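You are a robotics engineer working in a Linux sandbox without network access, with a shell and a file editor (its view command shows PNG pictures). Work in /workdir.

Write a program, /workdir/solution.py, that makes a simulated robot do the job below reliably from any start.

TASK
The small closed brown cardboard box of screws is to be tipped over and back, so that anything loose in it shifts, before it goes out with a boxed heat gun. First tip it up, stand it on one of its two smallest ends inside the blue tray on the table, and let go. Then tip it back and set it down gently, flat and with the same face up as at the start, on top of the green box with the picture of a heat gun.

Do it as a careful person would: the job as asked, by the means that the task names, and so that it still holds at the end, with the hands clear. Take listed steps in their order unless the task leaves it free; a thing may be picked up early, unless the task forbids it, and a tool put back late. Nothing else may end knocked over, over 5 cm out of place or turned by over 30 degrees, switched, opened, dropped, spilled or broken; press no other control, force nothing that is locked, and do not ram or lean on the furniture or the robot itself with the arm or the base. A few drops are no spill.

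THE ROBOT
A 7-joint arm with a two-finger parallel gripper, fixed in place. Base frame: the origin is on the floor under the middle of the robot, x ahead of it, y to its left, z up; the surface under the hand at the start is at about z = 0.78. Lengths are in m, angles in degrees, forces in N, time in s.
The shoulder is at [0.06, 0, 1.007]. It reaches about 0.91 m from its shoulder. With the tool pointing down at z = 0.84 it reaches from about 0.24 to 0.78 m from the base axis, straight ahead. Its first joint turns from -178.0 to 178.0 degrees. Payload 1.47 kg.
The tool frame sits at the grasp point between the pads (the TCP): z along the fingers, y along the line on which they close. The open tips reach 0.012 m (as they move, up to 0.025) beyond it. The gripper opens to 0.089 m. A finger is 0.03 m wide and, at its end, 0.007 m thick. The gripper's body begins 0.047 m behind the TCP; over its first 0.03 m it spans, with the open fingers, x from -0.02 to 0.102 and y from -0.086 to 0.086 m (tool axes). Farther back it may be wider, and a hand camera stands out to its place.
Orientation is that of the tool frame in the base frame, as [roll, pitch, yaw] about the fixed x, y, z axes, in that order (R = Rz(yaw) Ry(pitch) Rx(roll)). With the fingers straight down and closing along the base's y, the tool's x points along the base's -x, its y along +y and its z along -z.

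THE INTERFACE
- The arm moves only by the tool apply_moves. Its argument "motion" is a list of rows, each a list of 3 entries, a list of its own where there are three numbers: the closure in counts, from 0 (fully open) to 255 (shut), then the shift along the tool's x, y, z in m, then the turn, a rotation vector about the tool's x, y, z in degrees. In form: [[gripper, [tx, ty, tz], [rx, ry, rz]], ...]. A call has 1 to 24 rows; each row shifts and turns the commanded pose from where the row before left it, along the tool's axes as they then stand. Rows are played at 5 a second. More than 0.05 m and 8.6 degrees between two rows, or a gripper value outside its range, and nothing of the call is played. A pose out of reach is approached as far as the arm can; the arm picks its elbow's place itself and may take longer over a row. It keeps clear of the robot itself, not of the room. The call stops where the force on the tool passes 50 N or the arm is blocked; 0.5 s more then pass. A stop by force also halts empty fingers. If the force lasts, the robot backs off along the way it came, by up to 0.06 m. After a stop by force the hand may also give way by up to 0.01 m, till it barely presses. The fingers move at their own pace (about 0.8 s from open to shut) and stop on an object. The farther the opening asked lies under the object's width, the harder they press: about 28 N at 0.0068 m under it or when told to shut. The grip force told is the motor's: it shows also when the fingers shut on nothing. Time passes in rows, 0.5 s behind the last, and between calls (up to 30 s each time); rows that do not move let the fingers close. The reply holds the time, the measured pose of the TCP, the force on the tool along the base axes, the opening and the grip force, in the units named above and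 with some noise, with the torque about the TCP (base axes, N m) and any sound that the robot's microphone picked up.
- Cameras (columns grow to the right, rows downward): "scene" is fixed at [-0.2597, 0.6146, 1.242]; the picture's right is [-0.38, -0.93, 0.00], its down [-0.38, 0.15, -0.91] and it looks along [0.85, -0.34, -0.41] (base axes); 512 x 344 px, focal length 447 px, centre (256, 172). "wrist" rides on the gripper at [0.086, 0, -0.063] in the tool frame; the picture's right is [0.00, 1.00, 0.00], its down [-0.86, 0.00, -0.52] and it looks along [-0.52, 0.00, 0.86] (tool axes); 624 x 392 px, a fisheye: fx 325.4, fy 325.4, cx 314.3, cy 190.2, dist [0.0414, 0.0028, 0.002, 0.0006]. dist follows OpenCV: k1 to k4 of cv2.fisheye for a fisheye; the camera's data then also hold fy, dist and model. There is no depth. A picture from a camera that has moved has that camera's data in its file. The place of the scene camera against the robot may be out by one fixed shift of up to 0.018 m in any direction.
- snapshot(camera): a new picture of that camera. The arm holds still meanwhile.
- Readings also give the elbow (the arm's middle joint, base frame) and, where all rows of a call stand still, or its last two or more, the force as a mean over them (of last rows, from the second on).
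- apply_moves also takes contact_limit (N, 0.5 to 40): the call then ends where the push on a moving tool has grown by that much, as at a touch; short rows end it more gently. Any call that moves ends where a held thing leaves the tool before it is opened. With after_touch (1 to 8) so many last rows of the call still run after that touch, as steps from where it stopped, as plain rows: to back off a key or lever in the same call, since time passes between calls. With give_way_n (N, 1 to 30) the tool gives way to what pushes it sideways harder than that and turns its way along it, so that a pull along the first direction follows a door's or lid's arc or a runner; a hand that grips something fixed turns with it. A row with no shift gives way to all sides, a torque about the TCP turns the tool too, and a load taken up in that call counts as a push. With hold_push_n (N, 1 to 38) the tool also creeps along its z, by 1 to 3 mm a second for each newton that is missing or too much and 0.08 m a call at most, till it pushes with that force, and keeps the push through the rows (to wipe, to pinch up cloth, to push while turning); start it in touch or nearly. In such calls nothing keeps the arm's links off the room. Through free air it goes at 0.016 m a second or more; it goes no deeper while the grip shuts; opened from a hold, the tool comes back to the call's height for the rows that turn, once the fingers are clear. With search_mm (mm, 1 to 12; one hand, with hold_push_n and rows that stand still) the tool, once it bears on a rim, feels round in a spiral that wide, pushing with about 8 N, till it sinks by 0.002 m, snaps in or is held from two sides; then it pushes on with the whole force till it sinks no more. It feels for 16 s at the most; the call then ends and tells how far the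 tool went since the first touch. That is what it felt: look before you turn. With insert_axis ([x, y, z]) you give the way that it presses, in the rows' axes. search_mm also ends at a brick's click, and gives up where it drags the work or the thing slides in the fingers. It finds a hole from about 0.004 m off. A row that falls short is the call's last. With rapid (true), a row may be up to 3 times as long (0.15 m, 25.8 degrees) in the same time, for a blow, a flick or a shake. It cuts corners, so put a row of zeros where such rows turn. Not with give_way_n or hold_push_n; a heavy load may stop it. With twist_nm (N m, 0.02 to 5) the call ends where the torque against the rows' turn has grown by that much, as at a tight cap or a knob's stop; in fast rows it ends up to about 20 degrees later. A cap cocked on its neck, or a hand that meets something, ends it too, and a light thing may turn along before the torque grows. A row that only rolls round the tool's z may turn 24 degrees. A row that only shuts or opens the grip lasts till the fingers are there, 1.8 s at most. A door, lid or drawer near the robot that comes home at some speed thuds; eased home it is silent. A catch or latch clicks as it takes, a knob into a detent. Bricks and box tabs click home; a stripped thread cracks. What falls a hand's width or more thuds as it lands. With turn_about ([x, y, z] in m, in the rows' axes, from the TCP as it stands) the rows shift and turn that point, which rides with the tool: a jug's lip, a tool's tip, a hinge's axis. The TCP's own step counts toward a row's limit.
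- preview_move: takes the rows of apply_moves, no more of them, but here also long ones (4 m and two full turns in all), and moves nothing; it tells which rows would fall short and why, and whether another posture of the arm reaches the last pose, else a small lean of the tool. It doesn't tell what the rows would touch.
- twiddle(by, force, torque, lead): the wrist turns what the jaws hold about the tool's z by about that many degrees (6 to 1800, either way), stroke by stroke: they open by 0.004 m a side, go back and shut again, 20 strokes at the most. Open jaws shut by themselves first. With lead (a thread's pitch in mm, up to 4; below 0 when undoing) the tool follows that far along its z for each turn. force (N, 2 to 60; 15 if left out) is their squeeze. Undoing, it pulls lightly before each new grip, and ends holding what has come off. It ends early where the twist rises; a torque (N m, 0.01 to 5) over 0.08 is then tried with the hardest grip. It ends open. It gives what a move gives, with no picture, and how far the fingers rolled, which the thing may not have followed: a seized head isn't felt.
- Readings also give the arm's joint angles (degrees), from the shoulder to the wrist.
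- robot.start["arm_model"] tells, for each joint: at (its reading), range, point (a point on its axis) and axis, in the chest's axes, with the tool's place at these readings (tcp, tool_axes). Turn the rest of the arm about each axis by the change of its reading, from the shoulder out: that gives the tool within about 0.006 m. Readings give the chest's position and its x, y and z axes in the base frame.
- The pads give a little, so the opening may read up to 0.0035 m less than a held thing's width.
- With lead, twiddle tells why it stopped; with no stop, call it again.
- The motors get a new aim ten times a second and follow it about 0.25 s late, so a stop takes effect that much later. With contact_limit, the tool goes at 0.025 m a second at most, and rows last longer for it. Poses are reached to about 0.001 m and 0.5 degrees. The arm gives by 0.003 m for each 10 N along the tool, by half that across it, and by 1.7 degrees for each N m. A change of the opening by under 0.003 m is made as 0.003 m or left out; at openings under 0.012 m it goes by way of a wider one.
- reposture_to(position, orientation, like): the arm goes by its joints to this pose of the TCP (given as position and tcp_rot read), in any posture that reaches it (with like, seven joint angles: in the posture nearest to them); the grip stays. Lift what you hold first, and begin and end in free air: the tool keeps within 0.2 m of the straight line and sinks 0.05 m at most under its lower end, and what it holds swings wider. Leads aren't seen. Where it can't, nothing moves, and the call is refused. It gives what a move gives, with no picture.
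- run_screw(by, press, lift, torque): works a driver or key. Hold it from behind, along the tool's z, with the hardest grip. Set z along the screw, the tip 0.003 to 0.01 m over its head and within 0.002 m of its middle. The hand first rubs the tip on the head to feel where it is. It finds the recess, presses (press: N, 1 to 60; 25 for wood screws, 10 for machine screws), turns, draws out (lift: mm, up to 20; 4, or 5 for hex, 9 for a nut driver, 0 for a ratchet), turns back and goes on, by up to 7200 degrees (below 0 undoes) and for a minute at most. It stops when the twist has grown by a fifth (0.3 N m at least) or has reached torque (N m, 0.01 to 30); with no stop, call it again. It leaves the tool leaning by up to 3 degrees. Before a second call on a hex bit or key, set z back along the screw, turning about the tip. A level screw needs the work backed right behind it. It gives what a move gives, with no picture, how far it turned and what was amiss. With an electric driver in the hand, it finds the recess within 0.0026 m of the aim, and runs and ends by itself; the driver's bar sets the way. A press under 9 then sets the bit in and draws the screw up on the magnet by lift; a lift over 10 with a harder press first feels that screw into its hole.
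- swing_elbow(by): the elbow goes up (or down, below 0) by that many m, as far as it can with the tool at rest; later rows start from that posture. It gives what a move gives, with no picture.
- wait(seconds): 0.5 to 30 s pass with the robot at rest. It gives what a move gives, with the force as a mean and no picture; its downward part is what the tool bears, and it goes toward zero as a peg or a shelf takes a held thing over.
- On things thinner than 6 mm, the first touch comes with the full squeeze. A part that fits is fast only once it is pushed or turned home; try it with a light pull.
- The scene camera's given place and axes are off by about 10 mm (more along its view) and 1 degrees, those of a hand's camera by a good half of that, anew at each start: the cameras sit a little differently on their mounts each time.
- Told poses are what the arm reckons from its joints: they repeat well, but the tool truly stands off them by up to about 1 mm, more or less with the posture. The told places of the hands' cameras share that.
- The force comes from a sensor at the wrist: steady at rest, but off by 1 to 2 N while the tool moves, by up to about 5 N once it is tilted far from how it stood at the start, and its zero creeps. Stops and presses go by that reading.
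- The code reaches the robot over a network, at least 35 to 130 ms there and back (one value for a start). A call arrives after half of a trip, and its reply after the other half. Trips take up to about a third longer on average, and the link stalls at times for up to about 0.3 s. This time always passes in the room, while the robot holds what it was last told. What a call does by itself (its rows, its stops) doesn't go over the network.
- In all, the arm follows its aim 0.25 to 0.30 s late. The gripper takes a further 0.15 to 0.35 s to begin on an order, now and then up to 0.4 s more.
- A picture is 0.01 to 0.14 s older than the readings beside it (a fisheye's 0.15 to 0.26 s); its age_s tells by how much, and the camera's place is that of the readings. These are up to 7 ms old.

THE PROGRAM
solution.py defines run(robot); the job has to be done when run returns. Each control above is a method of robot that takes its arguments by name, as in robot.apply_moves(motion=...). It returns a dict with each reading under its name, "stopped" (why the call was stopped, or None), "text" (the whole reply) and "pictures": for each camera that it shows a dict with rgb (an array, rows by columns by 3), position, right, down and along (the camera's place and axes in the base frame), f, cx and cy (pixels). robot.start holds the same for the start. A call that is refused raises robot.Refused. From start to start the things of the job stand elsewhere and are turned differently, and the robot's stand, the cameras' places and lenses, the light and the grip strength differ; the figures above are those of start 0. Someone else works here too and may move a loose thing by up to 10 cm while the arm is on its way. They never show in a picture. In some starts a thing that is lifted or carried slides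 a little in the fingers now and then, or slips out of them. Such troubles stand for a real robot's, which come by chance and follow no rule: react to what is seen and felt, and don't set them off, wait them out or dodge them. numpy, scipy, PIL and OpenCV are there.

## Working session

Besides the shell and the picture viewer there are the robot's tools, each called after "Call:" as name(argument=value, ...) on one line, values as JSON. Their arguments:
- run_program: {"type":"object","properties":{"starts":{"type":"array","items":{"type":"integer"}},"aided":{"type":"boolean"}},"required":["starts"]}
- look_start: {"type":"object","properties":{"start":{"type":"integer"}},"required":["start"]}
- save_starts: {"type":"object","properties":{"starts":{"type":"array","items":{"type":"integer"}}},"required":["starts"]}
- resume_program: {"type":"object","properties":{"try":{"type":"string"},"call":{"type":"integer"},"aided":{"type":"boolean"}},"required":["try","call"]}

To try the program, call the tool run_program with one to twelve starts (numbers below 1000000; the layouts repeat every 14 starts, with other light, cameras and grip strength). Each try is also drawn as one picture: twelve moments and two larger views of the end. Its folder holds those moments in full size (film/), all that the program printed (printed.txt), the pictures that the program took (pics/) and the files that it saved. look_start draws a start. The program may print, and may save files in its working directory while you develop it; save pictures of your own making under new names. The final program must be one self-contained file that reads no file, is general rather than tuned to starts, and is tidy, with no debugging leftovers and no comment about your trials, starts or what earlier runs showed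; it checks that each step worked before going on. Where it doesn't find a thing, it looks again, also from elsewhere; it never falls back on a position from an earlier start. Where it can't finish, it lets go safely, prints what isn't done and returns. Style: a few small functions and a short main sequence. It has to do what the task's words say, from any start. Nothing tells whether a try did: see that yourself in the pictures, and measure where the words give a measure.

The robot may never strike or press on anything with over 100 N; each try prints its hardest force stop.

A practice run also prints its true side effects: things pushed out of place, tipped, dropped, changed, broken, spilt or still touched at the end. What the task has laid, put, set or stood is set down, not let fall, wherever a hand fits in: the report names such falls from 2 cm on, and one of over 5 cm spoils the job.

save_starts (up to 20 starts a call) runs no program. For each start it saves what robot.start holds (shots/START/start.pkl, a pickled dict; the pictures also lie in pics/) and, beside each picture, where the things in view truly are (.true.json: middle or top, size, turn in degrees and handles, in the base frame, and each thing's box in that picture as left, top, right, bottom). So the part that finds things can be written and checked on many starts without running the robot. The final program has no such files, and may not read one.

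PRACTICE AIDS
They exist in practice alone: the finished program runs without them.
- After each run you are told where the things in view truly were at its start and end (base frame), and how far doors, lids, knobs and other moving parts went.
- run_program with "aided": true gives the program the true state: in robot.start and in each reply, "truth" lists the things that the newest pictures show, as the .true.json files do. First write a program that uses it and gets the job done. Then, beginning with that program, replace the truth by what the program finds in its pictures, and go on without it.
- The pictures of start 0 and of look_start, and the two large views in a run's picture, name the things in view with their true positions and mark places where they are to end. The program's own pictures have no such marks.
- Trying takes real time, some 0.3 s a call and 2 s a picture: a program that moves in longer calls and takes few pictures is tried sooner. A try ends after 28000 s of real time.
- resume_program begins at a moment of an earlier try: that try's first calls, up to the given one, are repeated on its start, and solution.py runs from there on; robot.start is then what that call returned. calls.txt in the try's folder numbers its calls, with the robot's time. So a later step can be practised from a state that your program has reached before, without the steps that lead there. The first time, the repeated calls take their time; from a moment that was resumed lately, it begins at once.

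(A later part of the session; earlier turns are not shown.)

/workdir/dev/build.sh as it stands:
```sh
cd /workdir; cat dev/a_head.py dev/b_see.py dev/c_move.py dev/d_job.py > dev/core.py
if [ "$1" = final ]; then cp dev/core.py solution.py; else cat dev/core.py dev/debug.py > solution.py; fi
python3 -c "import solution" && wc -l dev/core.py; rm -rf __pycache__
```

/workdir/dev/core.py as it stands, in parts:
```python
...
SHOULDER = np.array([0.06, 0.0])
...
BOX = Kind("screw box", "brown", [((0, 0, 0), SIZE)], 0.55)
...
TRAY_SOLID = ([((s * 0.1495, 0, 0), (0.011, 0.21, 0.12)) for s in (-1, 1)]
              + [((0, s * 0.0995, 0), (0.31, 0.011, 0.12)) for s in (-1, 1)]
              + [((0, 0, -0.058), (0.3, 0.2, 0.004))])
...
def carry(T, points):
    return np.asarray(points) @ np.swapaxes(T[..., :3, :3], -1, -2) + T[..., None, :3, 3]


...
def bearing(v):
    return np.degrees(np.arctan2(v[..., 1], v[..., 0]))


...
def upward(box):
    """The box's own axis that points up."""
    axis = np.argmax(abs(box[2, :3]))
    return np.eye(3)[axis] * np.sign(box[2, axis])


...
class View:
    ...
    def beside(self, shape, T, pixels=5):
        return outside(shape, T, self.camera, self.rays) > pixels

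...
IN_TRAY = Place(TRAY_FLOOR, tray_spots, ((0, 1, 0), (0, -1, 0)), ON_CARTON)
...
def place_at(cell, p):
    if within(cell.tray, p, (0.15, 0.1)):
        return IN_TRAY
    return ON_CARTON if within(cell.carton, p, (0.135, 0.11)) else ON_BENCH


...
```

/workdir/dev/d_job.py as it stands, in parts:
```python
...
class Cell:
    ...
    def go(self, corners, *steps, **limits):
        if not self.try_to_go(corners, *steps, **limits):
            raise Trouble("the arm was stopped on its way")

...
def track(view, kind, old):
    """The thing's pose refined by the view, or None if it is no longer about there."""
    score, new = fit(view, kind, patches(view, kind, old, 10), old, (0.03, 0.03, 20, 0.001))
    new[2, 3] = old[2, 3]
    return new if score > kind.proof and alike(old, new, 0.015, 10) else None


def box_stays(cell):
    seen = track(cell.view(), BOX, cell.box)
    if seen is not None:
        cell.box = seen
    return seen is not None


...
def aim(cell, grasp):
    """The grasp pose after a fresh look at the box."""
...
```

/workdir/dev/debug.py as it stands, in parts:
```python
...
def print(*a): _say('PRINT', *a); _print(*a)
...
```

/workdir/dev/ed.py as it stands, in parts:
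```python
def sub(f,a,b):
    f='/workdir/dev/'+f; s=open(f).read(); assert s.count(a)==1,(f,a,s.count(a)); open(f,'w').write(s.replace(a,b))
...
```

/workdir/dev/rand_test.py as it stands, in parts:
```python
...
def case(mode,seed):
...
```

```bash
cd /workdir; cat dev/c_move.py
```

```text
# ---------------------------------------------------------------- moving

class Arm:
    """The robot's readings, its motions, and a model of its joints."""

    def __init__(self, robot):
        self.robot = robot
        self.model = {key: np.array(value) for key, value in robot.start["arm_model"].items()}
        self.chest = np.array(robot.start["chest position"])
        self.w = self.behind = np.zeros(5)  # the hand's pose, and that shortly before a stop
        self.closure = 0
        self.read(robot.start)

    def read(self, reply):
        _, pitch, yaw = reply["tcp_rot"]
        self.w = np.r_[reply["position"], self.w[3] + wrap(yaw - self.w[3]), -pitch]
        self.T = pose(reply["position"])
        self.T[:3, :3] = Rotation.from_euler("xyz", reply["tcp_rot"], degrees=True).as_matrix()
        self.q, self.gap = np.array(reply["joint angles"]), reply["finger_gap"]
        return reply["stopped"]

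    def follow(self, steps, **limits):
        """Go through the hand poses; tells whether the last was reached without a stop."""
        steps = [*steps, steps[-1], steps[-1]]
        for part in np.array_split(steps, -(-len(steps) // 24)):
            frames, way = [self.T, *tool(part)], np.array([self.w, *part])
            rows = [[self.closure, d[:3, 3].tolist(),
                     Rotation.from_matrix(d[:3, :3]).as_rotvec(degrees=True).tolist()]
                    for d in inv(frames[:-1]) @ frames[1:]]
            stopped = self.read(self.robot.apply_moves(motion=rows, **limits))
            miss = norm((way - self.w) / (0.008, 0.008, 0.008, 1.5, 1.5), axis=1)
            self.behind = way[max(0, np.argmin(miss) - 2)]
            if stopped or miss[-1] > 1:
                return False
        return True

    def grip(self, width):
        closure = int(round(255 * max(0, 1 - width / OPEN)))
        if closure != self.closure:
            self.read(self.robot.apply_moves(motion=[[closure, [0, 0, 0], [0, 0, 0]]] * 6))
        self.closure = closure

    def reposture(self, w):
        """Go to w by the joints, ending with the elbow up and the wrist untwisted."""
        plain = np.array([azimuth(w), 0, 0, 110, 0, 70 - w[4], azimuth(w) - w[3]])
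        like = self.joints(plain, [w] * 8)[0][-1]
        reply = self.robot.reposture_to(position=w[:3].tolist(), like=like.tolist(),
                                        orientation=[180.0, -w[4], wrap(w[3])])
        self.w = w
        self.read(reply)

    def forward(self, q):
        """The tool's place and axes, and a point and the axis of each joint."""
        m = self.model
        turns = Rotation.from_rotvec(m["axis"] * (q - m["at"])[:, None], degrees=True).as_matrix()
        R, shift, points, axes = np.eye(3), self.chest, [], []
        for point, axis, turn in zip(m["point"], m["axis"], turns):
            points.append(R @ point + shift)
            axes.append(R @ axis)
            R = R @ turn
            shift = points[-1] - R @ point
        return R @ m["tcp"] + shift, R @ m["tool_axes"].T, np.array(points), np.array(axes)

    def joints(self, q, steps):
        """The joint angles and joint places along the steps, and whether all are easy to reach."""
        angles, places, easy = [], [], True
        for T in tool(steps):
            for _ in range(3):
                p, R, points, axes = self.forward(q)
                miss = np.r_[T[:3, 3] - p, 0.3 * Rotation.from_matrix(T[:3, :3] @ R.T).as_rotvec()]
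                J = np.hstack([np.cross(axes, p - points), 0.3 * axes])
                q = q + np.degrees(J @ np.linalg.solve(J.T @ J + 1e-4 * np.eye(6), miss))
            low, high = self.model["range"].T
            easy &= (norm(miss) < 0.002 and np.all((q > low + 8) & (q < high - 8))
                     and q[3] > 38 and q[5] > 8)  # neither elbow nor wrist is stretched straight
            angles.append(q)
            places.append(points)
        return angles, np.array(places), easy


# ---------------------------------------------------------------- planning

def hand_balls(gap):
    """The fingers (first twelve), knuckles, body and camera as balls (x, y, z, radius)."""
    y = gap / 2
    fingers = [(x, s * (y + 0.004), z, 0.005)
               for s, x, z in product((-1, 1), (-0.011, 0.011), (0.012, -0.004, -0.02))]
    sides = [(0, s * side, z, r) for s in (-1, 1) for side, z, r in (
        (y + 0.008, -0.032, 0.014), (y + 0.022, -0.048, 0.011), (y + 0.031, -0.064, 0.011),
        (0.062, -0.08, 0.012), (0.028, -0.073, 0.028), (0.018, -0.105, 0.038))]
    return np.array(fingers + sides + [
        (0, 0, -0.072, 0.027), (0.088, 0, -0.068, 0.021), (0.06, 0, -0.095, 0.012),
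        (-0.042, 0, -0.105, 0.028), (0, 0, -0.14, 0.045), (0, 0, -0.18, 0.045),
        (0, 0, -0.22, 0.05), (0, 0, -0.26, 0.05)])


def clearance(cell, poses, hold=None, ground=0.0, gap=OPEN):
    """The free space round the hand and round its load at each pose.

    Fingers and load may come close to the given ground: only what stands on it counts."""
    frames, balls = tool(poses), hand_balls(gap)
    hand = carry(frames, balls[:, :3])
    hand[:, :12, 2] = np.maximum(hand[:, :12, 2], ground + 0.03)
    free = [(cell.distance(hand) - balls[:, 3]).min(1)]
    if hold is not None:
        load = carry(frames @ hold, np.array(list(product((-0.5, 0, 0.5), repeat=3))) * SIZE)
        load[..., 2] = np.maximum(load[..., 2], ground + 0.03)
        free.append(cell.distance(load).min(1))
    return np.transpose(free)


def ease(cell, poses, *how):
    """A score for free space and an untwisted, unstrained arm; -inf where the hand does not fit."""
    free = clearance(cell, poses, *how).min(1)
    twist, tilt = poses[:, 3] - azimuth(poses), poses[:, 4]
    wrist = poses[:, :3] - 0.247 * tool(poses)[:, :3, 2] - (*SHOULDER, 1.007)
    stretch = norm(wrist, axis=1)
    forearm = np.degrees(np.arctan2(norm(wrist[:, :2], axis=1), 0.3 - wrist[:, 2])) - 13
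    outwards, sideways, _ = tilt * ahead(twist)
    bend = np.hypot(np.maximum(0, forearm - outwards), sideways)
    return (np.where(free < 0.004, -np.inf, np.minimum(free, 0.025))
            - 3e-5 * abs(twist) - 5e-4 * np.maximum(0, 25 - bend)
            - 0.1 * np.maximum(0, np.maximum(stretch - 0.58, 0.33 - stretch)))


def ranked(scores):
    return [i for i in np.argsort(-scores) if np.isfinite(scores[i])]


def check_way(cell, q, corners, margin, *how):
    """The way as (corners, joints at its end), if the arm can go it with the margin kept.

    Where the way's ends have less room than the margin, that much will do."""
    free = clearance(cell, np.array([corners[0], *between(corners, 0.012, 4)]), *how)
    if np.any(free < np.minimum(margin, np.minimum(free[0], np.maximum(free[-1], 0.004)) - 0.003)):
        return None
    angles, places, easy = cell.arm.joints(q, between(corners))
    if easy and cell.distance(np.linspace(places[:, 3], places[:, 5], 6)).min() > 0.065:
        return Way(np.array(corners), angles[-1])
    return None


def first(ways):
    return next(filter(None, ways), None)


def route(cell, start, q, goal, hold=None, heights=(0, CARRY_HEIGHT, 1.01, 1.07)):
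    """The lowest free way between two hand poses, or None."""
    rises = dict.fromkeys((max(0, z * a - start[2]), max(0, z * b - goal[2]))
                          for z in heights for a, b in ((1, 1), (1, 0), (0, 1)))
    return first(check_way(cell, q, [start, raised(start, a), raised(goal, b), goal], 0.015, hold)
                 for a, b in rises)


def hover(cell, w):
    """The pose over w at which the fingers are clear of the box and of the tray's rim."""
    return raised(w, max(0.07, TRAY_RIM + 0.04 - w[2]) if place_at(cell, w[:3]) is IN_TRAY else 0.07)


def reach(cell, w, gap):
    """The empty hand's way to over w, with the joints that it then has down at w, or None."""
    way = route(cell, cell.arm.w, cell.arm.q, hover(cell, w))
    down = way and check_way(cell, way.q, [hover(cell, w), w], 0, None, place_at(cell, w[:3]).height, gap)
    return down and Way(way.corners, down.q)


def carried(poses, grasp, tilt=None):
    """The poses taken up to the grasp's carrying height, at its carrying tilt or another."""
    poses = np.array(poses)
    poses[..., 2] = np.maximum(grasp.goal.carry_height, poses[..., 2] + LIFT)
    poses[..., 4] = grasp.carry_tilt if tilt is None else tilt
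    return poses


def lifts(w, grasp):
    """Ways from a resting pose up to carrying height and tilt; first those that tip lowest."""
    low = raised(w, LIFT)
    for tilt in np.linspace(grasp.carry_tilt, w[4], 7 if abs(grasp.carry_tilt - w[4]) > 20 else 1):
        yield np.array([low, [*low[:4], tilt], carried(w, grasp, tilt), carried(w, grasp)])


def plan_lift(cell, w, q, hold, grasp):
    ground = place_at(cell, w[:3]).height
    return first(check_way(cell, q, corners, 0.008, hold, ground, grasp.width)
                 for corners in lifts(w, grasp))


def grasps(up, goal):
    """The ways to hold a box that has `up` upwards, so that it can be set down as the goal asks."""
    found = []
    for front, tilt in product(np.vstack([np.eye(3), -np.eye(3)]), np.arange(-60, 61, 7.5)):
        width = extent(np.cross(front, up))
        for new_tilt, new_up in ((tilt, up), (tilt - 90, -front), (tilt + 90, front)):
            if 0 < width < OPEN and abs(new_tilt) <= 60 and tuple(new_up) in goal.ups:
                spot = np.zeros(3)
                for axis, lean in {tuple(up): tilt, tuple(new_up): new_tilt}.items():
                    half, lean = extent(axis) / 2, np.radians(lean)
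                    fingertips = 0.018 * np.cos(lean) + 0.015 * abs(np.sin(lean)) + 0.005
                    spot += np.array(axis) * max(half - 0.022, fingertips - half)
                carry_tilt = tilt if extent(up) <= extent(new_up) else new_tilt
                cost = 1e-4 * abs(tilt + new_tilt - 15) + 0.002 * (carry_tilt < 0)
                found.append(Grasp(front, spot, tilt, width, goal, carry_tilt, new_up, cost))
    return found


def opening(grasp):
    return min(OPEN, grasp.width + 0.02)


def grasp_poses(boxes, grasp):
    p = carry(boxes, grasp.spot)[:, 0]
    twist = wrap(bearing(boxes[:, :3, :3] @ grasp.front) - azimuth(p))
    return np.c_[p, azimuth(p) + twist, np.full(len(p), grasp.tilt)]


def stop_ease(cell, poses, grasp, hold=None):
    """The ease of poses at which the box is taken or set down, and of carrying it over them."""
    ground = place_at(cell, poses[:, :3].mean(0)).height
    return (ease(cell, poses, hold, ground, opening(grasp)) - grasp.cost
            + 0.5 * ease(cell, carried(poses, grasp), None, ground, grasp.width))


def ease_of_taking(cell, boxes, goal):
    """How well a box at each of these poses could be taken for the goal."""
    return np.max([stop_ease(cell, grasp_poses(boxes, grasp), grasp)
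                   for grasp in grasps(upward(boxes[0]), goal)], 0)


def set_down_poses(hold, up, spots, heading):
    """The hand poses that rest the held box with `up` upwards on each spot."""
    x, _, z = hold[:3, :3] @ up
    poses = np.zeros((len(spots), 5))
    poses[:, 3:] = heading, np.degrees(np.arctan2(x, -z))
    poses[:, :3] = spots + extent(up) / 2 * UP - (tool(poses) @ hold)[:, :3, 3]
    return poses


def placings(cell, hold, grasp):
    """Hand poses that set the box down at the grasp's goal, one for each heading, best first."""
    spots, costs = grasp.goal.spots(cell)
    found = []
    for twist in np.arange(-165, 166, 15) if len(spots) else []:
        poses = set_down_poses(hold, grasp.up, spots, azimuth(spots.mean(0)) + twist)
        scores = stop_ease(cell, poses, grasp, hold) - costs
        good = ranked(scores)[:40]
        if good and grasp.goal.then:
            next_time = ease_of_taking(cell, tool(poses[good]) @ hold, grasp.goal.then)
            scores[good] += np.maximum(next_time, -0.05) if grasp.goal is IN_TRAY else next_time
        found += [(scores[good[i]], poses[good[i]]) for i in ranked(scores[good])[:1]]
    return [w for _, w in sorted(found, key=lambda f: -f[0])]


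def plan_set_down(cell, start, q, hold, grasp):
    """(the way to over the grasp's goal, the way down from there), or None."""
    for heights, w in product(([0], [1.01, 1.07]), placings(cell, hold, grasp)[:10]):
        over = route(cell, start, q, carried(w, grasp), hold, heights)
        down = over and first(check_way(cell, over.q, corners[::-1], 0.008, hold, grasp.goal.height,
                                        grasp.width) for corners in lifts(w, grasp))
        if down:
            return over, down
    return None


def plan_transfer(cell, goal):
    """(a grasp with which the box can be set down at the goal, the way to over it), or None."""
    choices = grasps(upward(cell.box), goal)
    poses = [grasp_poses(cell.box[None], grasp) for grasp in choices]
    for i in ranked(np.hstack([stop_ease(cell, w, grasp) for w, grasp in zip(poses, choices)]))[:6]:
        w, grasp = poses[i][0], choices[i]
        hold = inv(tool(w)) @ cell.box
        way = reach(cell, w, opening(grasp))
        lift = way and plan_lift(cell, w, way.q, hold, grasp)
        plan = lift and plan_set_down(cell, lift.corners[-1], lift.q, hold, grasp)
        if plan:
            in_vain = alike(tool(raised(plan[1].corners[-1], -LIFT)) @ hold, cell.box, 0.025, 20)
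            return None if in_vain and goal not in (IN_TRAY, ON_CARTON) else (grasp, way)
    return None


def plan_press(cell, shift):
    """(the way to over the box, the poses of fingertips that draw it along), or None."""
    top = cell.box[:3, 3] + extent(upward(cell.box)) / 2 * UP
    ways = np.array([[[*(top + (lead + part) * shift), azimuth(top) + twist, tilt] for part in (0, 1)]
                     for lead, twist, tilt in product((0, 0.018 / norm(shift)), range(-165, 166, 15),
                                                      range(-30, 46, 15))])
    ways[..., :3] -= 0.024 * tool(ways)[..., :3, 2]
    scores = ease(cell, np.vstack(ways), None, top[2], DRAG_GAP).reshape(-1, 2).min(1)
    for i in ranked(scores - 1e-4 * abs(ways[:, 0, 4]))[:4]:
        way = reach(cell, ways[i, 0], DRAG_GAP)
        if way and check_way(cell, way.q, ways[i], 0.006, None, top[2], DRAG_GAP):
            return way, ways[i]
    return None


def plan_drag(cell, goal):
    """How to draw the box straight to where it can be taken for the goal, or None."""
    shifts = np.array([far * ahead(a) for far, a in product((0.02, 0.04, 0.06, 0.08), range(0, 360, 20))])
    boxes = np.array([slid(cell.box, x, y, 0) for x, y, _ in shifts])
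    spots, _ = goal.spots(cell)
    astray = cKDTree(spots[:, :2]).query(boxes[:, :2, 3])[0]
    scores = ease_of_taking(cell, boxes, goal) - 0.1 * norm(shifts, axis=1)
    return first(plan_press(cell, shifts[i]) for i in ranked(np.where(astray < 0.02, scores, -np.inf))[:8])


def tray_spots(cell):
    local = np.array(list(product(np.arange(-0.075, 0.076, 0.015), np.arange(-0.05, 0.051, 0.01),
                                  [TRAY_FLOOR - cell.tray[2, 3]])))
    return carry(cell.tray, local), 0.03 * norm(local[:, :2], axis=1)


def carton_spots(cell):
    local = np.array(list(product((-0.02, 0, 0.02), (-0.015, 0, 0.015), [0.04])))
    return carry(cell.carton, local), 0.1 * norm(local[:, :2], axis=1)


def bench_spots(cell):
    room = cv2.distanceTransform(np.uint8(cell.bare), cv2.DIST_L2, 5)[::2, ::2] * 0.01
    grid = cell.grid[::2, ::2]
    costs = 0.04 * norm(grid[..., :2] - cell.box[:2, 3], axis=2) + 0.1 * np.maximum(0, 0.12 - room)
    good = np.argsort(costs[room > 0.06])[:150]
    return grid[room > 0.06][good], costs[room > 0.06][good]


Way = namedtuple("Way", "corners q")
# `front` (to the heading), `spot` (the TCP) and `up` (at the goal) are in the box's frame.
Grasp = namedtuple("Grasp", "front spot tilt width goal carry_tilt up cost")
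# `ups` are the box's axes that may point up there; `then` is where it is to go afterwards.
Place = namedtuple("Place", "height spots ups then carry_height", defaults=((), None, CARRY_HEIGHT))
ON_CARTON = Place(CARTON_TOP, carton_spots, ((0, 0, 1),))
IN_TRAY = Place(TRAY_FLOOR, tray_spots, ((0, 1, 0), (0, -1, 0)), ON_CARTON)
ON_BENCH = Place(TABLE, bench_spots)


def place_at(cell, p):
    if within(cell.tray, p, (0.15, 0.1)):
        return IN_TRAY
    return ON_CARTON if within(cell.carton, p, (0.135, 0.11)) else ON_BENCH


def next_places(cell, goal):
    """Where the box should go next; else, to take it better from there, close by or the bench."""
    up = upward(cell.box)
    target = goal if grasps(up, goal) else IN_TRAY
    close_by = place_at(cell, cell.box[:3, 3])._replace(ups=(tuple(up),), then=target, carry_height=0)
    return target, close_by, ON_BENCH._replace(ups=close_by.ups, then=target)
```

```bash
cd /workdir; cat dev/d_job.py; cat dev/debug.py
```

```text
# ---------------------------------------------------------------- the workplace

class Cell:
    """The arm, its hand camera, and what is known of the things round it."""

    def __init__(self, robot):
        self.robot, self.arm = robot, Arm(robot)
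        self.mount, self.white, self.views = np.eye(4), None, []
        self.tray = self.carton = self.box = self.bench = self.clutter = None
        self.grasp = self.hold = None  # while the box is held: how, and its pose in the tool's frame
        self.fell = self.tumbled = self.doubted = False
        self.grid = level_grid(SHOULDER, TABLE, 1.0, 0.01)
        self.bare = np.zeros(self.grid.shape[:2], bool)

    def distance(self, points):
        """From each point to the nearest thing that the arm must keep off."""
        solids = [(TRAY_SOLID, self.tray), (CARTON.shape, self.carton)]
        if self.bench:  # shelves and posts rise beyond the bench's far edge
            frame, width = self.bench
            solids.append(([((width / 2 + 1, 0, 2), (2, 6, 2))], frame))
        nearest = points[..., 2] - TABLE
        for shape, T in solids:
            for middle, size in shape if T is not None else []:
                over = abs(carry(inv(T), points) - middle) - np.array(size) / 2
                far = norm(np.maximum(over, 0), axis=-1) + np.minimum(over.max(-1), 0)
                nearest = np.minimum(nearest, far)
        if self.clutter is not None:
            nearest = np.minimum(nearest, self.clutter.query(points, distance_upper_bound=0.09)[0])
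        return nearest

    def view(self):
        view = View(self.robot.snapshot(camera="wrist")["pictures"]["wrist"], self.mount, self.white)
        fingers = [((0, s * (self.arm.gap / 2 + 0.032), -0.02), (0.036, 0.07, 0.075)) for s in (-1, 1)]
        view.clear &= view.beside(fingers, self.arm.T)
        if self.tray is not None:
            on_tray = cv2.erode(np.uint8(~view.beside(TRAY_SOLID, self.tray, 1)), np.ones((21, 21)))
            view.on_tray = (on_tray > 0) & view.beside(fingers, self.arm.T, 2)
        return view

    def holds_box(self):
        return self.grasp is not None and self.arm.gap > self.grasp.width - 0.006

    def try_to_go(self, corners, shift=0.03, turn=7.0, **limits):
        arrived = self.arm.follow(between([self.arm.w, *corners], shift, turn), **limits)
        if self.grasp and not self.holds_box():
            raise Trouble("the screw box slipped out of the fingers")
        return arrived

    def go(self, corners, *steps, **limits):
        if not self.try_to_go(corners, *steps, **limits):
            raise Trouble("the arm was stopped on its way")

    def look_down(self, p, twist=0.0):
        """A view from high over p, or None if the hand cannot get there."""
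        heading = azimuth(p) + twist
        w = np.r_[p[:2] - 0.08 * ahead(heading)[:2], LOOK_HEIGHT, heading, 31]
        way = route(self, self.arm.w, self.arm.q, w, None, (1.01, 1.07))
        if not way:
            return None
        self.go(way.corners)
        return self.view()

    def map_bench(self, view):
        """Add the bare bench that the view shows, and find the bench's edges anew."""
        grey = view.mask("grey")
        if self.carton is not None:
            grey *= view.beside(CARTON.shape, self.carton, 0)
        self.bare |= ((view.sample(grey, self.grid) > 0.9)
                      & (norm(self.grid[..., :2] - view.camera[:2, 3], axis=2) < 0.5)
                      & (norm(self.grid[..., :2] - SHOULDER, axis=2) > 0.3))
        self.bench = bench_frame(self.grid[self.bare])
        self.views.append(view)

    def map_clutter(self, view):
        """Note the dark tools that lie on the bench, and that it is bare under the box."""
        dark = view.mask("black") & view.clear
        for kind, T in ((TRAY, self.tray), (CARTON, self.carton), (BOX, self.box)):
            dark &= view.beside(kind.shape, T, 10)
        rays = view.rays[::3, ::3][dark[::3, ::3] > 0]
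        frame, width = self.bench
        rays = rays[abs(carry(inv(frame), view.on_level(rays, TABLE))[:, 0]) < width / 2 - 0.03]
        self.clutter = cKDTree(np.vstack([view.on_level(rays, TABLE + h) for h in (0.02, 0.05, 0.07)]))
        self.bare |= view.sample(~view.beside(BOX.shape, self.box, 12), self.grid) > 0.5

    def on_bench(self, T):
        frame, width = self.bench
        return within(frame, T[:3, 3], (width / 2 + 0.06, 2)) and norm(T[:2, 3] - SHOULDER) < 0.9

    def box_rests(self, view, ray):
        """The ways in which the box may rest where that ray meets it."""
        rests = []
        for turn, height in zip(((0, 90, 0), (90, 0, 0), (0, 0, 0)), SIZE):
            for place in (ON_CARTON, IN_TRAY, ON_BENCH):
                T = pose(view.on_level(ray, place.height + height / 2), turn)
                if place_at(self, T[:3, 3]) is place and self.on_bench(T):
                    rests.append(T)
        return [T for T in rests if self.box is not None or upward(T)[2]]


def tray_rests(view, ray):
    p = view.on_level(ray, TABLE + 0.06)
    return [pose(p)] if 0.25 < norm(p[:2] - SHOULDER) < 0.85 else []


def search(cell, kind, detector, hints):
    """(pose, view) of a thing seen from right above; looks at the hints, then along the bench."""
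    frame, _ = cell.bench
    middle = carry(inv(frame), cell.tray[:3, 3])[0, 1]
    along = carry(frame, [(0, middle + t, TABLE) for t in (0.3, -0.3, 0, 0.55, -0.55)])
    for p in [*hints, *along]:
        for _ in range(3):
            view = cell.look_down(p)
            score, T = detector(view) if view else (0, None)
            if score < 0.36 or not cell.on_bench(T):
                break
            off, p = norm(T[:2, 3] - p[:2]), T[:3, 3]
            if score > kind.proof and off < 0.07:
                return T, view
            if off < 0.02:
                break
    raise Trouble(f"the {kind.name} was not found")


def hints_from(cell, detector):
    """Where the views taken so far best show the thing."""
    score, T = best(f for f in map(detector, cell.views) if f[0] > 0.36 and cell.on_bench(f[1]))
    return [T[:3, 3]] if score else []


def survey_tray(cell):
    """Find the tray, and on it how the hand camera sits."""
    arm, scene = cell.arm, View(cell.robot.start["pictures"]["scene"])
    _, seen = detect(scene, TRAY, tray_rests)
    towards = azimuth(arm.w if seen is None else seen[:3, 3])
    hints = [(*SHOULDER, TABLE) + 0.5 * ahead(towards + a) for a in (0, 30, -30)]
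    if seen is not None:
        hints.insert(0, seen[:3, 3])
    cell.try_to_go([np.r_[SHOULDER + 0.38 * ahead(azimuth(arm.w))[:2], 1.12, arm.w[3:]]])
    arm.reposture(np.r_[SHOULDER + 0.38 * ahead(towards)[:2], 1.12, towards + 55, 10])
    for p in hints:
        for _ in range(3):
            views = [cell.look_down(p, 55)]
            _, tray = detect(views[0], TRAY, tray_rests) if views[0] else (0, None)
            if tray is None:
                break
            p = tray[:3, 3]
            views += filter(None, [cell.look_down(p, -55) or cell.look_down(p)])
            cell.white = bench_colour(np.vstack([view.rgb for view in views]))
            for view in views:
                view.white = cell.white
            mount, tray = calibrate(views, tray)
            for view in views:
                view.camera = view.told @ mount
            if min(proof(view, TRAY, view.mask("blue"), tray) for view in views) > 0.75:
                cell.mount, cell.tray = mount, tray
                for view in views:
                    cell.map_bench(view)
                return
    raise Trouble("the blue tray was not found")


def find_tray(cell):
    cell.tray, _ = search(cell, TRAY, lambda view: detect(view, TRAY, tray_rests), [cell.tray[:3, 3]])


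def find_carton(cell):
    hints = hints_from(cell, detect_carton) if cell.carton is None else [cell.carton[:3, 3]]
    cell.carton, view = search(cell, CARTON, detect_carton, hints)
    cell.map_bench(view)


def find_box(cell):
    """Look for the box from above, and note what lies round it."""
    def detector(view):
        return detect(view, BOX, cell.box_rests)

    last = cell.box
    box, view = search(cell, BOX, detector, hints_from(cell, detector) if last is None else [last[:3, 3]])
    if last is not None:
        rolled = cell.fell or extent(upward(box)) != extent(upward(last))
        box = name_faces(box, last, rolled)
        cell.fell, cell.tumbled = False, cell.tumbled or rolled
    cell.box = box
    cell.map_bench(view)
    cell.map_clutter(view)


def name_faces(box, last, rolled):
    """Top and bottom look alike: name the faces by how far the box has rolled from `last`."""
    roll = np.cross(UP, box[:3, 3] - last[:3, 3])
    roll *= min(90 / 0.06, 150 / (norm(roll) + 1e-6))
    likely = (pose(turn=roll * rolled) @ last)[:3, :3]
    return max((box @ pose(turn=turn) for turn in ((0, 0, 0), *(180 * np.eye(3)))),
               key=lambda T: np.sum(T[:3, :3] * likely) + 2 * T[2, :3] @ likely[2])


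def track(view, kind, old):
    """The thing's pose refined by the view, or None if it is no longer about there."""
    score, new = fit(view, kind, patches(view, kind, old, 10), old, (0.03, 0.03, 20, 0.001))
    new[2, 3] = old[2, 3]
    return new if score > kind.proof and alike(old, new, 0.015, 10) else None


def box_stays(cell):
    seen = track(cell.view(), BOX, cell.box)
    if seen is not None:
        cell.box = seen
    return seen is not None


def goal_stays(cell, goal, view):
    """Whether the view shows the tray or the heat gun box still in its place."""
    if goal is IN_TRAY:
        return track(view, TRAY, cell.tray) is not None
    return goal is not ON_CARTON or lid_agreement(view, cell.carton) > 0.65


def has_slid(cell, view):
    """Measure how the held box sits in the fingers, and take it out of the view's free pixels."""
    def slide(T, x, y, z, pitch):
        return hand @ pose((x, y, z), (0, pitch, 0)) @ inv(hand) @ T

    hand = cell.arm.T
    old = hand @ cell.hold
    score, new = fit(view, BOX, patches(view, BOX, old, 30), old, (0.005, 0.002, 0.005, 5), slide)
    view.clear &= view.beside(BOX.shape, new if score > 0.6 else old, 12)
    if score < 0.6 or alike(old, new, 0.006, 4):
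        return False
    cell.hold = inv(hand) @ new
    return True


# ---------------------------------------------------------------- handling

def aim(cell, grasp):
    """The grasp pose after a fresh look at the box."""
    if not box_stays(cell):
        raise Trouble("the screw box is not where it was")
    w = grasp_poses(cell.box[None], grasp)[0]
    w[3] = cell.arm.w[3] + wrap(w[3] - cell.arm.w[3])
    return w


def pick(cell, grasp, way):
    """Take the box, tip it flat if it stands, and lift it to carrying height."""
    arm = cell.arm
    arm.grip(opening(grasp))
    cell.go(way.corners)
    w = aim(cell, grasp)
    cell.go([hover(cell, w)])
    cell.go([w], contact_limit=6)
    cell.go([aim(cell, grasp)], contact_limit=6)
    arm.grip(grasp.width - SQUEEZE)
    hold = inv(arm.T) @ cell.box
    lift = abs(arm.gap - grasp.width) < 0.005 and plan_lift(cell, arm.w, arm.q, hold, grasp)
    if not lift:
        arm.grip(opening(grasp))
        raise Trouble("the fingers got no hold by which to lift the screw box")
    cell.grasp, cell.hold = grasp, hold
    cell.go(lift.corners, 0.02, 5)


def set_down(cell):
    """Carry the box to its goal, lower and tip it, feel for the ground, and let go."""
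    arm = cell.arm
    for _ in range(3):
        plan = plan_set_down(cell, arm.w, arm.q, cell.hold, cell.grasp)
        if not plan:
            raise Trouble("there is no free way to set the screw box down")
        over, down = plan
        cell.go(over.corners)
        view = cell.view()
        if not has_slid(cell, view):
            break
    if not cell.doubted and not goal_stays(cell, cell.grasp.goal, view):
        cell.doubted = True
        raise Trouble("the place for the screw box is not where it was")
    cell.go(down.corners, 0.01, 5, contact_limit=8)
    rest = raised(down.corners[-1], -LIFT)
    if cell.try_to_go([raised(rest, -0.015)], 0.0015, contact_limit=2.5):
        raise Trouble("the screw box met no ground")
    release(cell)


def release(cell):
    """Open the fingers from a hold, and raise them clear of the box."""
    arm = cell.arm
    if cell.grasp:
        cell.fell = not cell.holds_box()
        cell.box = (tool(arm.behind) if cell.fell else arm.T) @ cell.hold
        arm.grip(opening(cell.grasp))
        cell.grasp = cell.hold = None
    if arm.w[2] < CARRY_HEIGHT - 0.01:
        cell.try_to_go([hover(cell, arm.w)], 0.015)


def settle(cell, goal):
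    """Give the box a moment, then see how it rests."""
    up = upward(cell.box)
    turn = Rotation.align_vectors([UP], [cell.box[:3, :3] @ up])[0].as_matrix()
    cell.box[:3, :3], cell.box[2, 3] = turn @ cell.box[:3, :3], goal.height + extent(up) / 2
    cell.arm.read(cell.robot.wait(seconds=1.5))
    if not box_stays(cell):
        find_box(cell)


def drag(cell, way, poses):
    """Draw the box along with the fingertips pressed lightly on it."""
    cell.arm.grip(DRAG_GAP)
    cell.go(way.corners)
    if not box_stays(cell):
        raise Trouble("the screw box is not where it was")
    cell.go([raised(poses[0], 0.016)], contact_limit=5)
    if cell.try_to_go([raised(poses[0], -0.01)], 0.0015, contact_limit=3):
        raise Trouble("the fingertips did not meet the screw box")
    hold = inv(cell.arm.T) @ cell.box
    cell.try_to_go([cell.arm.w + poses[1] - poses[0]], 0.008, hold_push_n=4)
    cell.box = cell.arm.T @ hold
    release(cell)
    cell.arm.grip(OPEN)
    find_box(cell)


def let_go(cell):
    """Free the hand; a box that it still holds is set down on the bench, or else right there."""
    arm, grasp = cell.arm, cell.grasp
    if cell.holds_box():
        cell.grasp = grasp._replace(goal=ON_BENCH, up=upward(tool(carried(arm.w, grasp)) @ cell.hold))
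        with suppress(Trouble):
            set_down(cell)
    if cell.holds_box():
        arm.follow(between([arm.w, raised(arm.w, TABLE - arm.w[2])], 0.003), contact_limit=3)
    release(cell)


def advance(cell, goal):
    """One step towards the goal; tells whether the box was set down there."""
    places = next_places(cell, goal)
    for place in places:
        plan = plan_transfer(cell, place)
        if plan:
            pick(cell, *plan)
            set_down(cell)
            settle(cell, place)
            return place is goal
    plan = plan_drag(cell, places[1])
    if not plan:
        raise Trouble("there is no free way to take the screw box")
    drag(cell, *plan)
    return False


def bring(cell, goal):
    """Work until the box has been set down at the goal and is seen to rest there as asked."""
    for _ in range(12):
        try:
            if (advance(cell, goal) and place_at(cell, cell.box[:3, 3]) is goal
                    and tuple(upward(cell.box)) in goal.ups):
                return
        except Trouble as trouble:
            print(f"Looking again: {trouble}.")
            let_go(cell)
            find_tray(cell)
            find_carton(cell)
            find_box(cell)
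    raise Trouble("too many tries went wrong")


def run(robot):
    cell = Cell(robot)
    left = ["standing the screw box in the tray", "laying it on the heat gun box"]
    try:
        survey_tray(cell)
        find_carton(cell)
        find_box(cell)
        bring(cell, IN_TRAY)
        left.pop(0)
        bring(cell, ON_CARTON)
        cell.try_to_go([raised(cell.arm.w, 0.06)])
        print("Done: the screw box stood on end in the tray and now lies on the heat gun box.")
        if cell.tumbled:
            print("It fell on the way, so which face is up was judged from how it rolled.")
    except (Trouble, robot.Refused) as trouble:
        let_go(cell)
        print(f"Not done: {' and '.join(left)}; {trouble}.")


# ======== development logging only
import pickle as _pickle, time as _time, traceback as _tb
_LOG, _OUT = [], []
def _say(*a):
    _OUT.append(' '.join(str(x) for x in a))
np.set_printoptions(suppress=True, precision=4, linewidth=200)
class _Spy:
    def __init__(s, r): s.r = r; s.start = r.start; s.Refused = r.Refused; _LOG.append(('start', {}, r.start)); s.truth = None
    def __getattr__(s, n):
        def call(**k):
            try: r = getattr(s.r, n)(**k)
            except s.Refused as e: _say('   REFUSED', n, e); raise
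            _LOG.append((n, k, r))
            if 'position' in r:
                s.T = pose(r['position']); s.T[:3, :3] = Rotation.from_euler('xyz', r['tcp_rot'], degrees=True).as_matrix()
                extra = [l for l in r['text'].split('\n') if l.split(':')[0] not in ('time_s','position','tcp_rot','contact_force','ft_torque','finger_gap','finger_force','joint angles','elbow','chest position','chest axes','mean force',"joints allow a turn about the tool's z of")]
                _say(f'   #{len(_LOG)-1}', n[:5], len(k.get('motion', [])), k.get('contact_limit', ''), r['time_s'], r['position'], r['tcp_rot'], np.round(r['joint angles']).astype(int).tolist(), 'F', r['contact_force'], r['finger_gap'], r['finger_force'], (r['stopped'] or '')[:70], extra or '')
            else: _say(f'   #{len(_LOG)-1}', n)
            for t in r.get('truth', []):
                if t['name'] == 'small screw box' and (n == 'snapshot' or t['centre'] != s.truth):
                    s.truth = t['centre']; _say('      truth', t['centre'], t.get('yaw'), t.get('tilt'), 'in tool', carry(inv(s.T), t['centre'])[0].round(3))
            return r
        return call
def _brief(x):
    if isinstance(x, np.ndarray) and x.shape == (4, 4): return f'T({x[:3,3]} rv{Rotation.from_matrix(x[:3,:3]).as_euler("xyz",degrees=True).round(1)})'
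    if isinstance(x, Grasp): return f'G(front{x.front} tilt {x.tilt} carry {x.carry_tilt} up{x.up} w{x.width})'
    if isinstance(x, Way): return 'way'
    if isinstance(x, Place): return x.spots.__name__ + '/%.2f' % x.carry_height
    if isinstance(x, Kind): return x.name
    if isinstance(x, np.ndarray) and x.size > 16: return f'arr{x.shape}'
    if isinstance(x, (View, Cell)) or callable(x): return '.'
    if type(x) in (tuple, list): return '(' + ', '.join(_brief(y) for y in x) + ')'
    if isinstance(x, float): return '%.3f' % x
    return str(x)
def _wrap(name, after=None):
    f = globals()[name]
    def g(*a, **k):
        t = _time.process_time()
        try: r = f(*a, **k)
        except Trouble as e: _say(name, 'TROUBLE', e); raise
        _say(name, _brief([x for x in a if isinstance(x, (Kind, Place))]), '->', _brief(r), after(*a) if after else '', '%.1fs' % (_time.process_time() - t)); return r
    globals()[name] = g
import warnings as _w; _w.filterwarnings('ignore', 'Gimbal')
for _n in ('search', 'calibrate', 'plan_transfer', 'detect_carton', 'lid_agreement', 'plan_drag', 'let_go'): _wrap(_n)
_wrap('has_slid', lambda c, v: _brief(c.hold))
_wrap('track', lambda v, k, T: 'proof %.2f' % fit(v, k, patches(v, k, T, 10), T, (0.03, 0.03, 20, 0.001))[0])
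_wrap('name_faces', lambda b, l, f: 'last %s fell %s' % (_brief(l), f))
_print = print
def print(*a): _say('PRINT', *a); _print(*a)
_run = run
def run(robot):
    try: _run(_Spy(robot))
    finally:
        open('trace.txt', 'w').write('\n'.join(_OUT) + '\n'); _pickle.dump(_LOG, open('log.pkl', 'wb'))
```

```bash
cd /workdir/dev; cat ed.py tr.sh rand_test.py plan_test.py; cat /tmp/r.py; cat sheet3.py; ls ../runs | tail -30
```

```text
def sub(f,a,b):
    f='/workdir/dev/'+f; s=open(f).read(); assert s.count(a)==1,(f,a,s.count(a)); open(f,'w').write(s.replace(a,b))
def cut(f,a,b,new):
    f='/workdir/dev/'+f; s=open(f).read(); i=s.index(a); j=s.index(b,i) if b else len(s); open(f,'w').write(s[:i]+new+s[j:])
#!/bin/sh
# compact trace: RUN [width] 
grep -v -e '^bench_frame' -e '^detect_carton' -e 'snapshot$' /workdir/runs/$1/trace.txt | uniq | sed -e 's/np.float64//g; s/array//g; s/  */ /g; s/\[ /[/g; s/, /,/g; s/stopped in row \([0-9]*\): the force on the tool changed.*/TOUCH \1/; s/ F \[[^]]*\]//; s/ apply//; s/\[[-0-9]*\(,[-0-9]*\)\{6\}\]//; s/(screw box)//' | cut -c1-${2:-150}
from plan_test import *
mode=sys.argv[1]; rng=np.random.default_rng(int(sys.argv[2])); N=int(sys.argv[3]); bad=0; from collections import Counter; C=Counter()
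RESTS=[((0,0,0),0.035),((180,0,0),0.035),((0,90,0),0.07),((90,0,0),0.1)]
def case(mode,seed):
    rng=np.random.default_rng(seed); k=seed%14; c=make(k); goals=(IN_TRAY,ON_CARTON)
    while True:
        if mode=='mover':
            B=slid(c.box0 if hasattr(c,'box0') else c.box,*(rng.uniform(0.03,0.1)*ahead(rng.uniform(0,360))[:2]),rng.uniform(-30,30)); g=TABLE
        else:
            turn,h=RESTS[rng.choice(4,p=[.4,.25,.25,.1])]
            p={'tray':carry(c.tray,[rng.uniform(-.13,.13),rng.uniform(-.08,.08),0])[0],'bench':carry(c.tray,[rng.uniform(-.3,.3),rng.uniform(-.3,.3),0])[0],'carton':carry(c.carton,[rng.uniform(-.125,.125),rng.uniform(-.1,.1),0])[0]}[mode]
            g={'tray':TRAY_FLOOR,'bench':TABLE,'carton':CARTON_TOP}[mode]
            B=pose((p[0],p[1],g+h/2),rng.uniform(0,360)*UP)@pose(turn=turn)
            if rng.random()<.5 or mode=='carton': goals=(ON_CARTON,)
        pts=carry(B,np.array(list(product(np.linspace(-.5,.5,5),repeat=3)))*SIZE); pts[:,2]=np.maximum(pts[:,2],g+0.012)
        if c.distance(pts).min()>0.001 and place_at(c,B[:3,3]).height==g and within(c.bench[0],B[:3,3],(0.17,2)): break
    c.box=B; return c,goals
if __name__=='__main__':
  for seed in range(int(sys.argv[2]),int(sys.argv[2])+N):
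    c,goals=case(mode,seed); B=c.box.copy(); t=time.time(); ok,log=sim(c,goals); key=''.join(l[0] for l in log)+('' if ok else '!'); C[key]+=1
    if not ok or len(log)>4: print(seed,ok,'up',upward(B),carry(inv(c.tray),B[:3,3])[0].round(2),len(goals),'%.0fs'%(time.time()-t),' '.join(log[:4]),flush=True)
  print(mode,dict(C))
import sys, time
sys.path.insert(0,'/workdir/dev')
import core
from core import *
from truth import *
np.set_printoptions(suppress=True, precision=3, linewidth=200)
FAR={}
class R:
    def __init__(s,k): s.start=shot(k)
HG={6:((-0.047,0.861,0.816),-65)}
def make(k, rng=None):
    L=layout(k); c=Cell(R(k%14))
    c.tray=pose(L['tray'][0],L['tray'][1]*UP); c.carton=pose(L['gun'][0],L['gun'][1]*UP); c.box=pose(L['box'][0],L['box'][1]*UP); c.box[2,3]=0.7975
    n=(L['bin'][0][:2]@ahead(45)[:2]) if 'bin' in L else (L['tray'][0][:2]@ahead(45)[:2])
    n=BENCH.get(k%14,n)
    c.bench=(pose(n*ahead(45),45*UP),0.38)
    g=c.grid; c.bare=abs(g@ahead(45)-n-0*g[...,2])<0.185
    for T,h in ((c.tray,(.17,.12)),(c.carton,(.145,.12))): c.bare&=~np.all(abs(carry(inv(T),g)[...,:2])<h,-1)
    pts=[]
    if 'hg' in L:
        T=pose(L['hg'][0],L['hg'][1]*UP)
        pts+=list(carry(T,np.array(list(product(np.arange(-.12,.121,.01),np.arange(-.1,.101,.01),(-.016,.014,.034))))))
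        c.bare&=~np.all(abs(carry(inv(T),g)[...,:2])<(.13,.11),-1)
    c.clutter=cKDTree(np.array(pts).reshape(-1,3))
    return c
BENCH={}
import pickle,os
if os.path.exists('/workdir/dev/bench.pkl'): BENCH=pickle.load(open('/workdir/dev/bench.pkl','rb'))
def look(c):
    p=c.box[:3,3]; h=azimuth(p); w=np.r_[p[:2]-0.08*ahead(h)[:2],1.08,h,31]
    c.arm.w=w; c.arm.q=c.arm.joints(np.array([h,0,0,110,0,40,0.]),[w]*8)[0][-1]
def sim(c,goals=(IN_TRAY,ON_CARTON)):
    look(c); log=[]
    for goal in goals:
        for _ in range(9):
            places=next_places(c,goal)
            g=first(plan_transfer(c,p) for p in places)
            if g:
                g=g[0]
                w=grasp_poses(c.box[None],g)[0]; hold=inv(tool(w))@c.box; way=reach(c,w,opening(g)); lift=plan_lift(c,w,way.q,hold,g)
                over,down=plan_set_down(c,lift.corners[-1],lift.q,hold,g); b0=c.box
                e=down.corners[-1]; c.box=tool(raised(e,-LIFT))@hold; c.arm.w=hover(c,raised(e,-LIFT)); c.arm.q=c.arm.joints(down.q,[c.arm.w]*3)[0][-1]
                log.append('%s(%+.0f>%+.0f d%.2f z%.2f tw%+.0f>%+.0f f%.0f)'%('T' if g.goal is places[0] else 'R' if g.goal is places[1] else 'B',g.tilt,e[4],norm(b0[:2,3]-c.box[:2,3]),over.corners[:,2].max(),w[3]-azimuth(w),e[3]-azimuth(e),1000*clearance(c,w[None],None,place_at(c,w[:3]).height,opening(g)).min()))
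                if g.goal is goal: break
                continue
            press=plan_drag(c,places[1])
            if not press: return False,log
            cs=press[1]; c.box=tool(cs[-1])@inv(tool(cs[0]))@c.box; look(c)
            log.append('D(%.2f %+.0f)'%(norm(cs[1,:2]-cs[0,:2]),cs[0,4]))
        else: return False,log
    return True,log
if __name__=='__main__':
    for k in range(14):
        c=make(k); t=time.time(); ok,log=sim(c); print(k,ok,'%.1fs'%(time.time()-t),' '.join(log),flush=True)
import sys; sys.path.insert(0,'/workdir/dev'); mode=sys.argv[1]; seeds=list(map(int,sys.argv[2:])); sys.argv=['',mode,'0','0']
from rand_test import *
for seed in seeds:
    c,goals=case(mode,seed); B=c.box.copy(); ok,log=sim(c,goals); print(seed,ok,upward(B),len(goals),' '.join(log[:5]),flush=True)
from hold_test import *
def tray_of(run):
    s=[l for l in open(f'/workdir/runs/{run}/trace.txt') if l.startswith('calibrate')][-1]
    n=[float(x) for x in re.findall(r'-?\d+\.\d*',s)]; return pose(n[6:9],n[11]*UP)
def full_view(run,L,i,white):
    import core
    class Rb:
        start=L[0][2]
        def snapshot(s,camera): return L[i][2]
    c=Cell(Rb()); c.arm.read(last_state(L,i)); c.mount=mount_of(run); c.white=white; c.tray=tray_of(run)
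    return c,c.view()
if __name__=='__main__':
    ims=[]; colour='brown'; gain=1
    for a in sys.argv[1:]:
        if a[0]=='x': gain=float(a[1:]); continue
        if ':' not in a: colour=a; continue
        run,ids=a.split(':'); L=load(run); snaps,white=views(L)
        for i in map(int,ids.split(',')):
            i=min(s for s in snaps if s>=i)
            c,v=full_view(run,L,i,white); im=np.uint8(np.clip(L[i][2]['pictures']['wrist']['rgb']*float(gain),0,255))
            if colour!='none': im[border(v.mask(colour))]=(255,0,255); im[border(np.uint8(v.clear))]=(0,255,0)
            cv2.putText(im,f'{run}:{i}',(5,20),0,0.7,(255,255,0),2); ims.append(im)
    cols=2 if len(ims)<=6 else 3
    while len(ims)%cols: ims.append(ims[0]*0)
    S=np.vstack([np.hstack(ims[i:i+cols]) for i in range(0,len(ims),cols)])
    if cols>2: S=cv2.resize(S,None,fx=.75,fy=.75,interpolation=cv2.INTER_AREA)
    cv2.imwrite('/workdir/dev/v.png',S[...,::-1])
006_start21
006_start29
006_start30
006_start31
006_start32
006_start33
006_start36
006_start37
006_start38
006_start39
006_start40
007_start5
008_start12
008_start26
008_start33
008_start4
008_start6
008_start7
009_start12
010_start7
011_start26
011_start4
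011_start5
011_start6
011_start7
012_start26
012_start4
012_start5
012_start6
012_start7
```

```bash
cd /workdir/dev; export OMP_NUM_THREADS=1; python3 - <<'E'
from ed import *
sub('d_job.py','''    cell.go([aim(cell, grasp)], contact_limit=6)
''','''    if place_at(cell, w[:3]) is not IN_TRAY:  # deep in the tray it is too dark for a last look
        cell.go([aim(cell, grasp)], contact_limit=6)
''')
sub('d_job.py','''def box_stays(cell):
    seen = track(cell.view(), BOX, cell.box)
''','''def box_stays(cell):
    view = cell.view()
    eye, box = carry(inv(cell.tray), [view.camera[:3, 3], cell.box[:3, 3]])
    for middle, size in TRAY_SOLID:
        if np.prod((np.array([eye, box]) - middle)[:, np.argmin(size)]) < 0:  # a wall between them
            view.clear &= view.beside([(middle, size)], cell.tray)
    seen = track(view, BOX, cell.box)
''')
E
cd ..; sh dev/build.sh; cd dev; cat > /tmp/d.py <<'E'
import sys; sys.path.insert(0,'/workdir/dev'); mode=sys.argv[1]; seeds=list(map(int,sys.argv[2:])); sys.argv=['',mode,'0','0']
from rand_test import *
for seed in seeds:
    c,goals=case(mode,seed); B=c.box.copy()
    print(seed, 'layout',seed%14, 'up',upward(B),'goals',len(goals),'bench x %.3f'%carry(inv(c.bench[0]),B[:3,3])[0,0],'tray',carry(inv(c.tray),B[:3,3])[0].round(2),'carton',carry(inv(c.carton),B[:3,3])[0].round(2),'r %.2f'%norm(B[:2,3]-SHOULDER), 'yaw in tray %.0f'%bearing((inv(c.tray)@B)[:3,1]))
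E
python3 /tmp/d.py bench 8 10 15 22 26 36 38 41 25 39; python3 /tmp/d.py mover 43
```

```text
1055 dev/core.py
8 layout 8 up [0. 0. 1.] goals 1 bench x -0.158 tray [ 0.06 -0.17 -0.04] carton [ 0.08 -0.21 -0.02] r 0.34 yaw in tray 164
10 layout 10 up [0. 1. 0.] goals 1 bench x 0.127 tray [-0.21  0.01 -0.01] carton [0.19 0.31 0.01] r 0.66 yaw in tray 169
15 layout 1 up [0. 0. 1.] goals 1 bench x 0.165 tray [-0.05  0.29 -0.04] carton [-0.18 -0.17 -0.02] r 0.75 yaw in tray 33
22 layout 8 up [0. 0. 1.] goals 1 bench x 0.161 tray [-0.1   0.17 -0.04] carton [-0.24 -0.41 -0.02] r 0.65 yaw in tray -16
26 layout 12 up [0. 0. 1.] goals 2 bench x 0.122 tray [ 0.25  0.14 -0.04] carton [ 0.2   0.08 -0.02] r 0.71 yaw in tray -168
36 layout 8 up [0. 0. 1.] goals 1 bench x 0.104 tray [-0.06  0.11 -0.04] carton [-0.18 -0.36 -0.02] r 0.59 yaw in tray 84
38 layout 10 up [0. 0. 1.] goals 1 bench x 0.141 tray [-0.23  0.22 -0.04] carton [ 0.2   0.1  -0.02] r 0.73 yaw in tray 180
41 layout 13 up [-1. -0. -0.] goals 1 bench x -0.151 tray [ 0.05  0.17 -0.02] carton [ 0.13 -0.14 -0.  ] r 0.38 yaw in tray 6
25 layout 11 up [0. 0. 1.] goals 1 bench x 0.099 tray [-0.09  0.17 -0.04] carton [-0.11 -0.38 -0.02] r 0.71 yaw in tray -4
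39 layout 11 up [0. 0. 1.] goals 1 bench x 0.115 tray [-0.08  0.19 -0.04] carton [-0.13 -0.37 -0.02] r 0.72 yaw in tray 7
43 layout 1 up [0. 0. 1.] goals 2 bench x 0.157 tray [-0.29 -0.07 -0.04] carton [-0.18 -0.6  -0.02] r 0.68 yaw in tray 166
```

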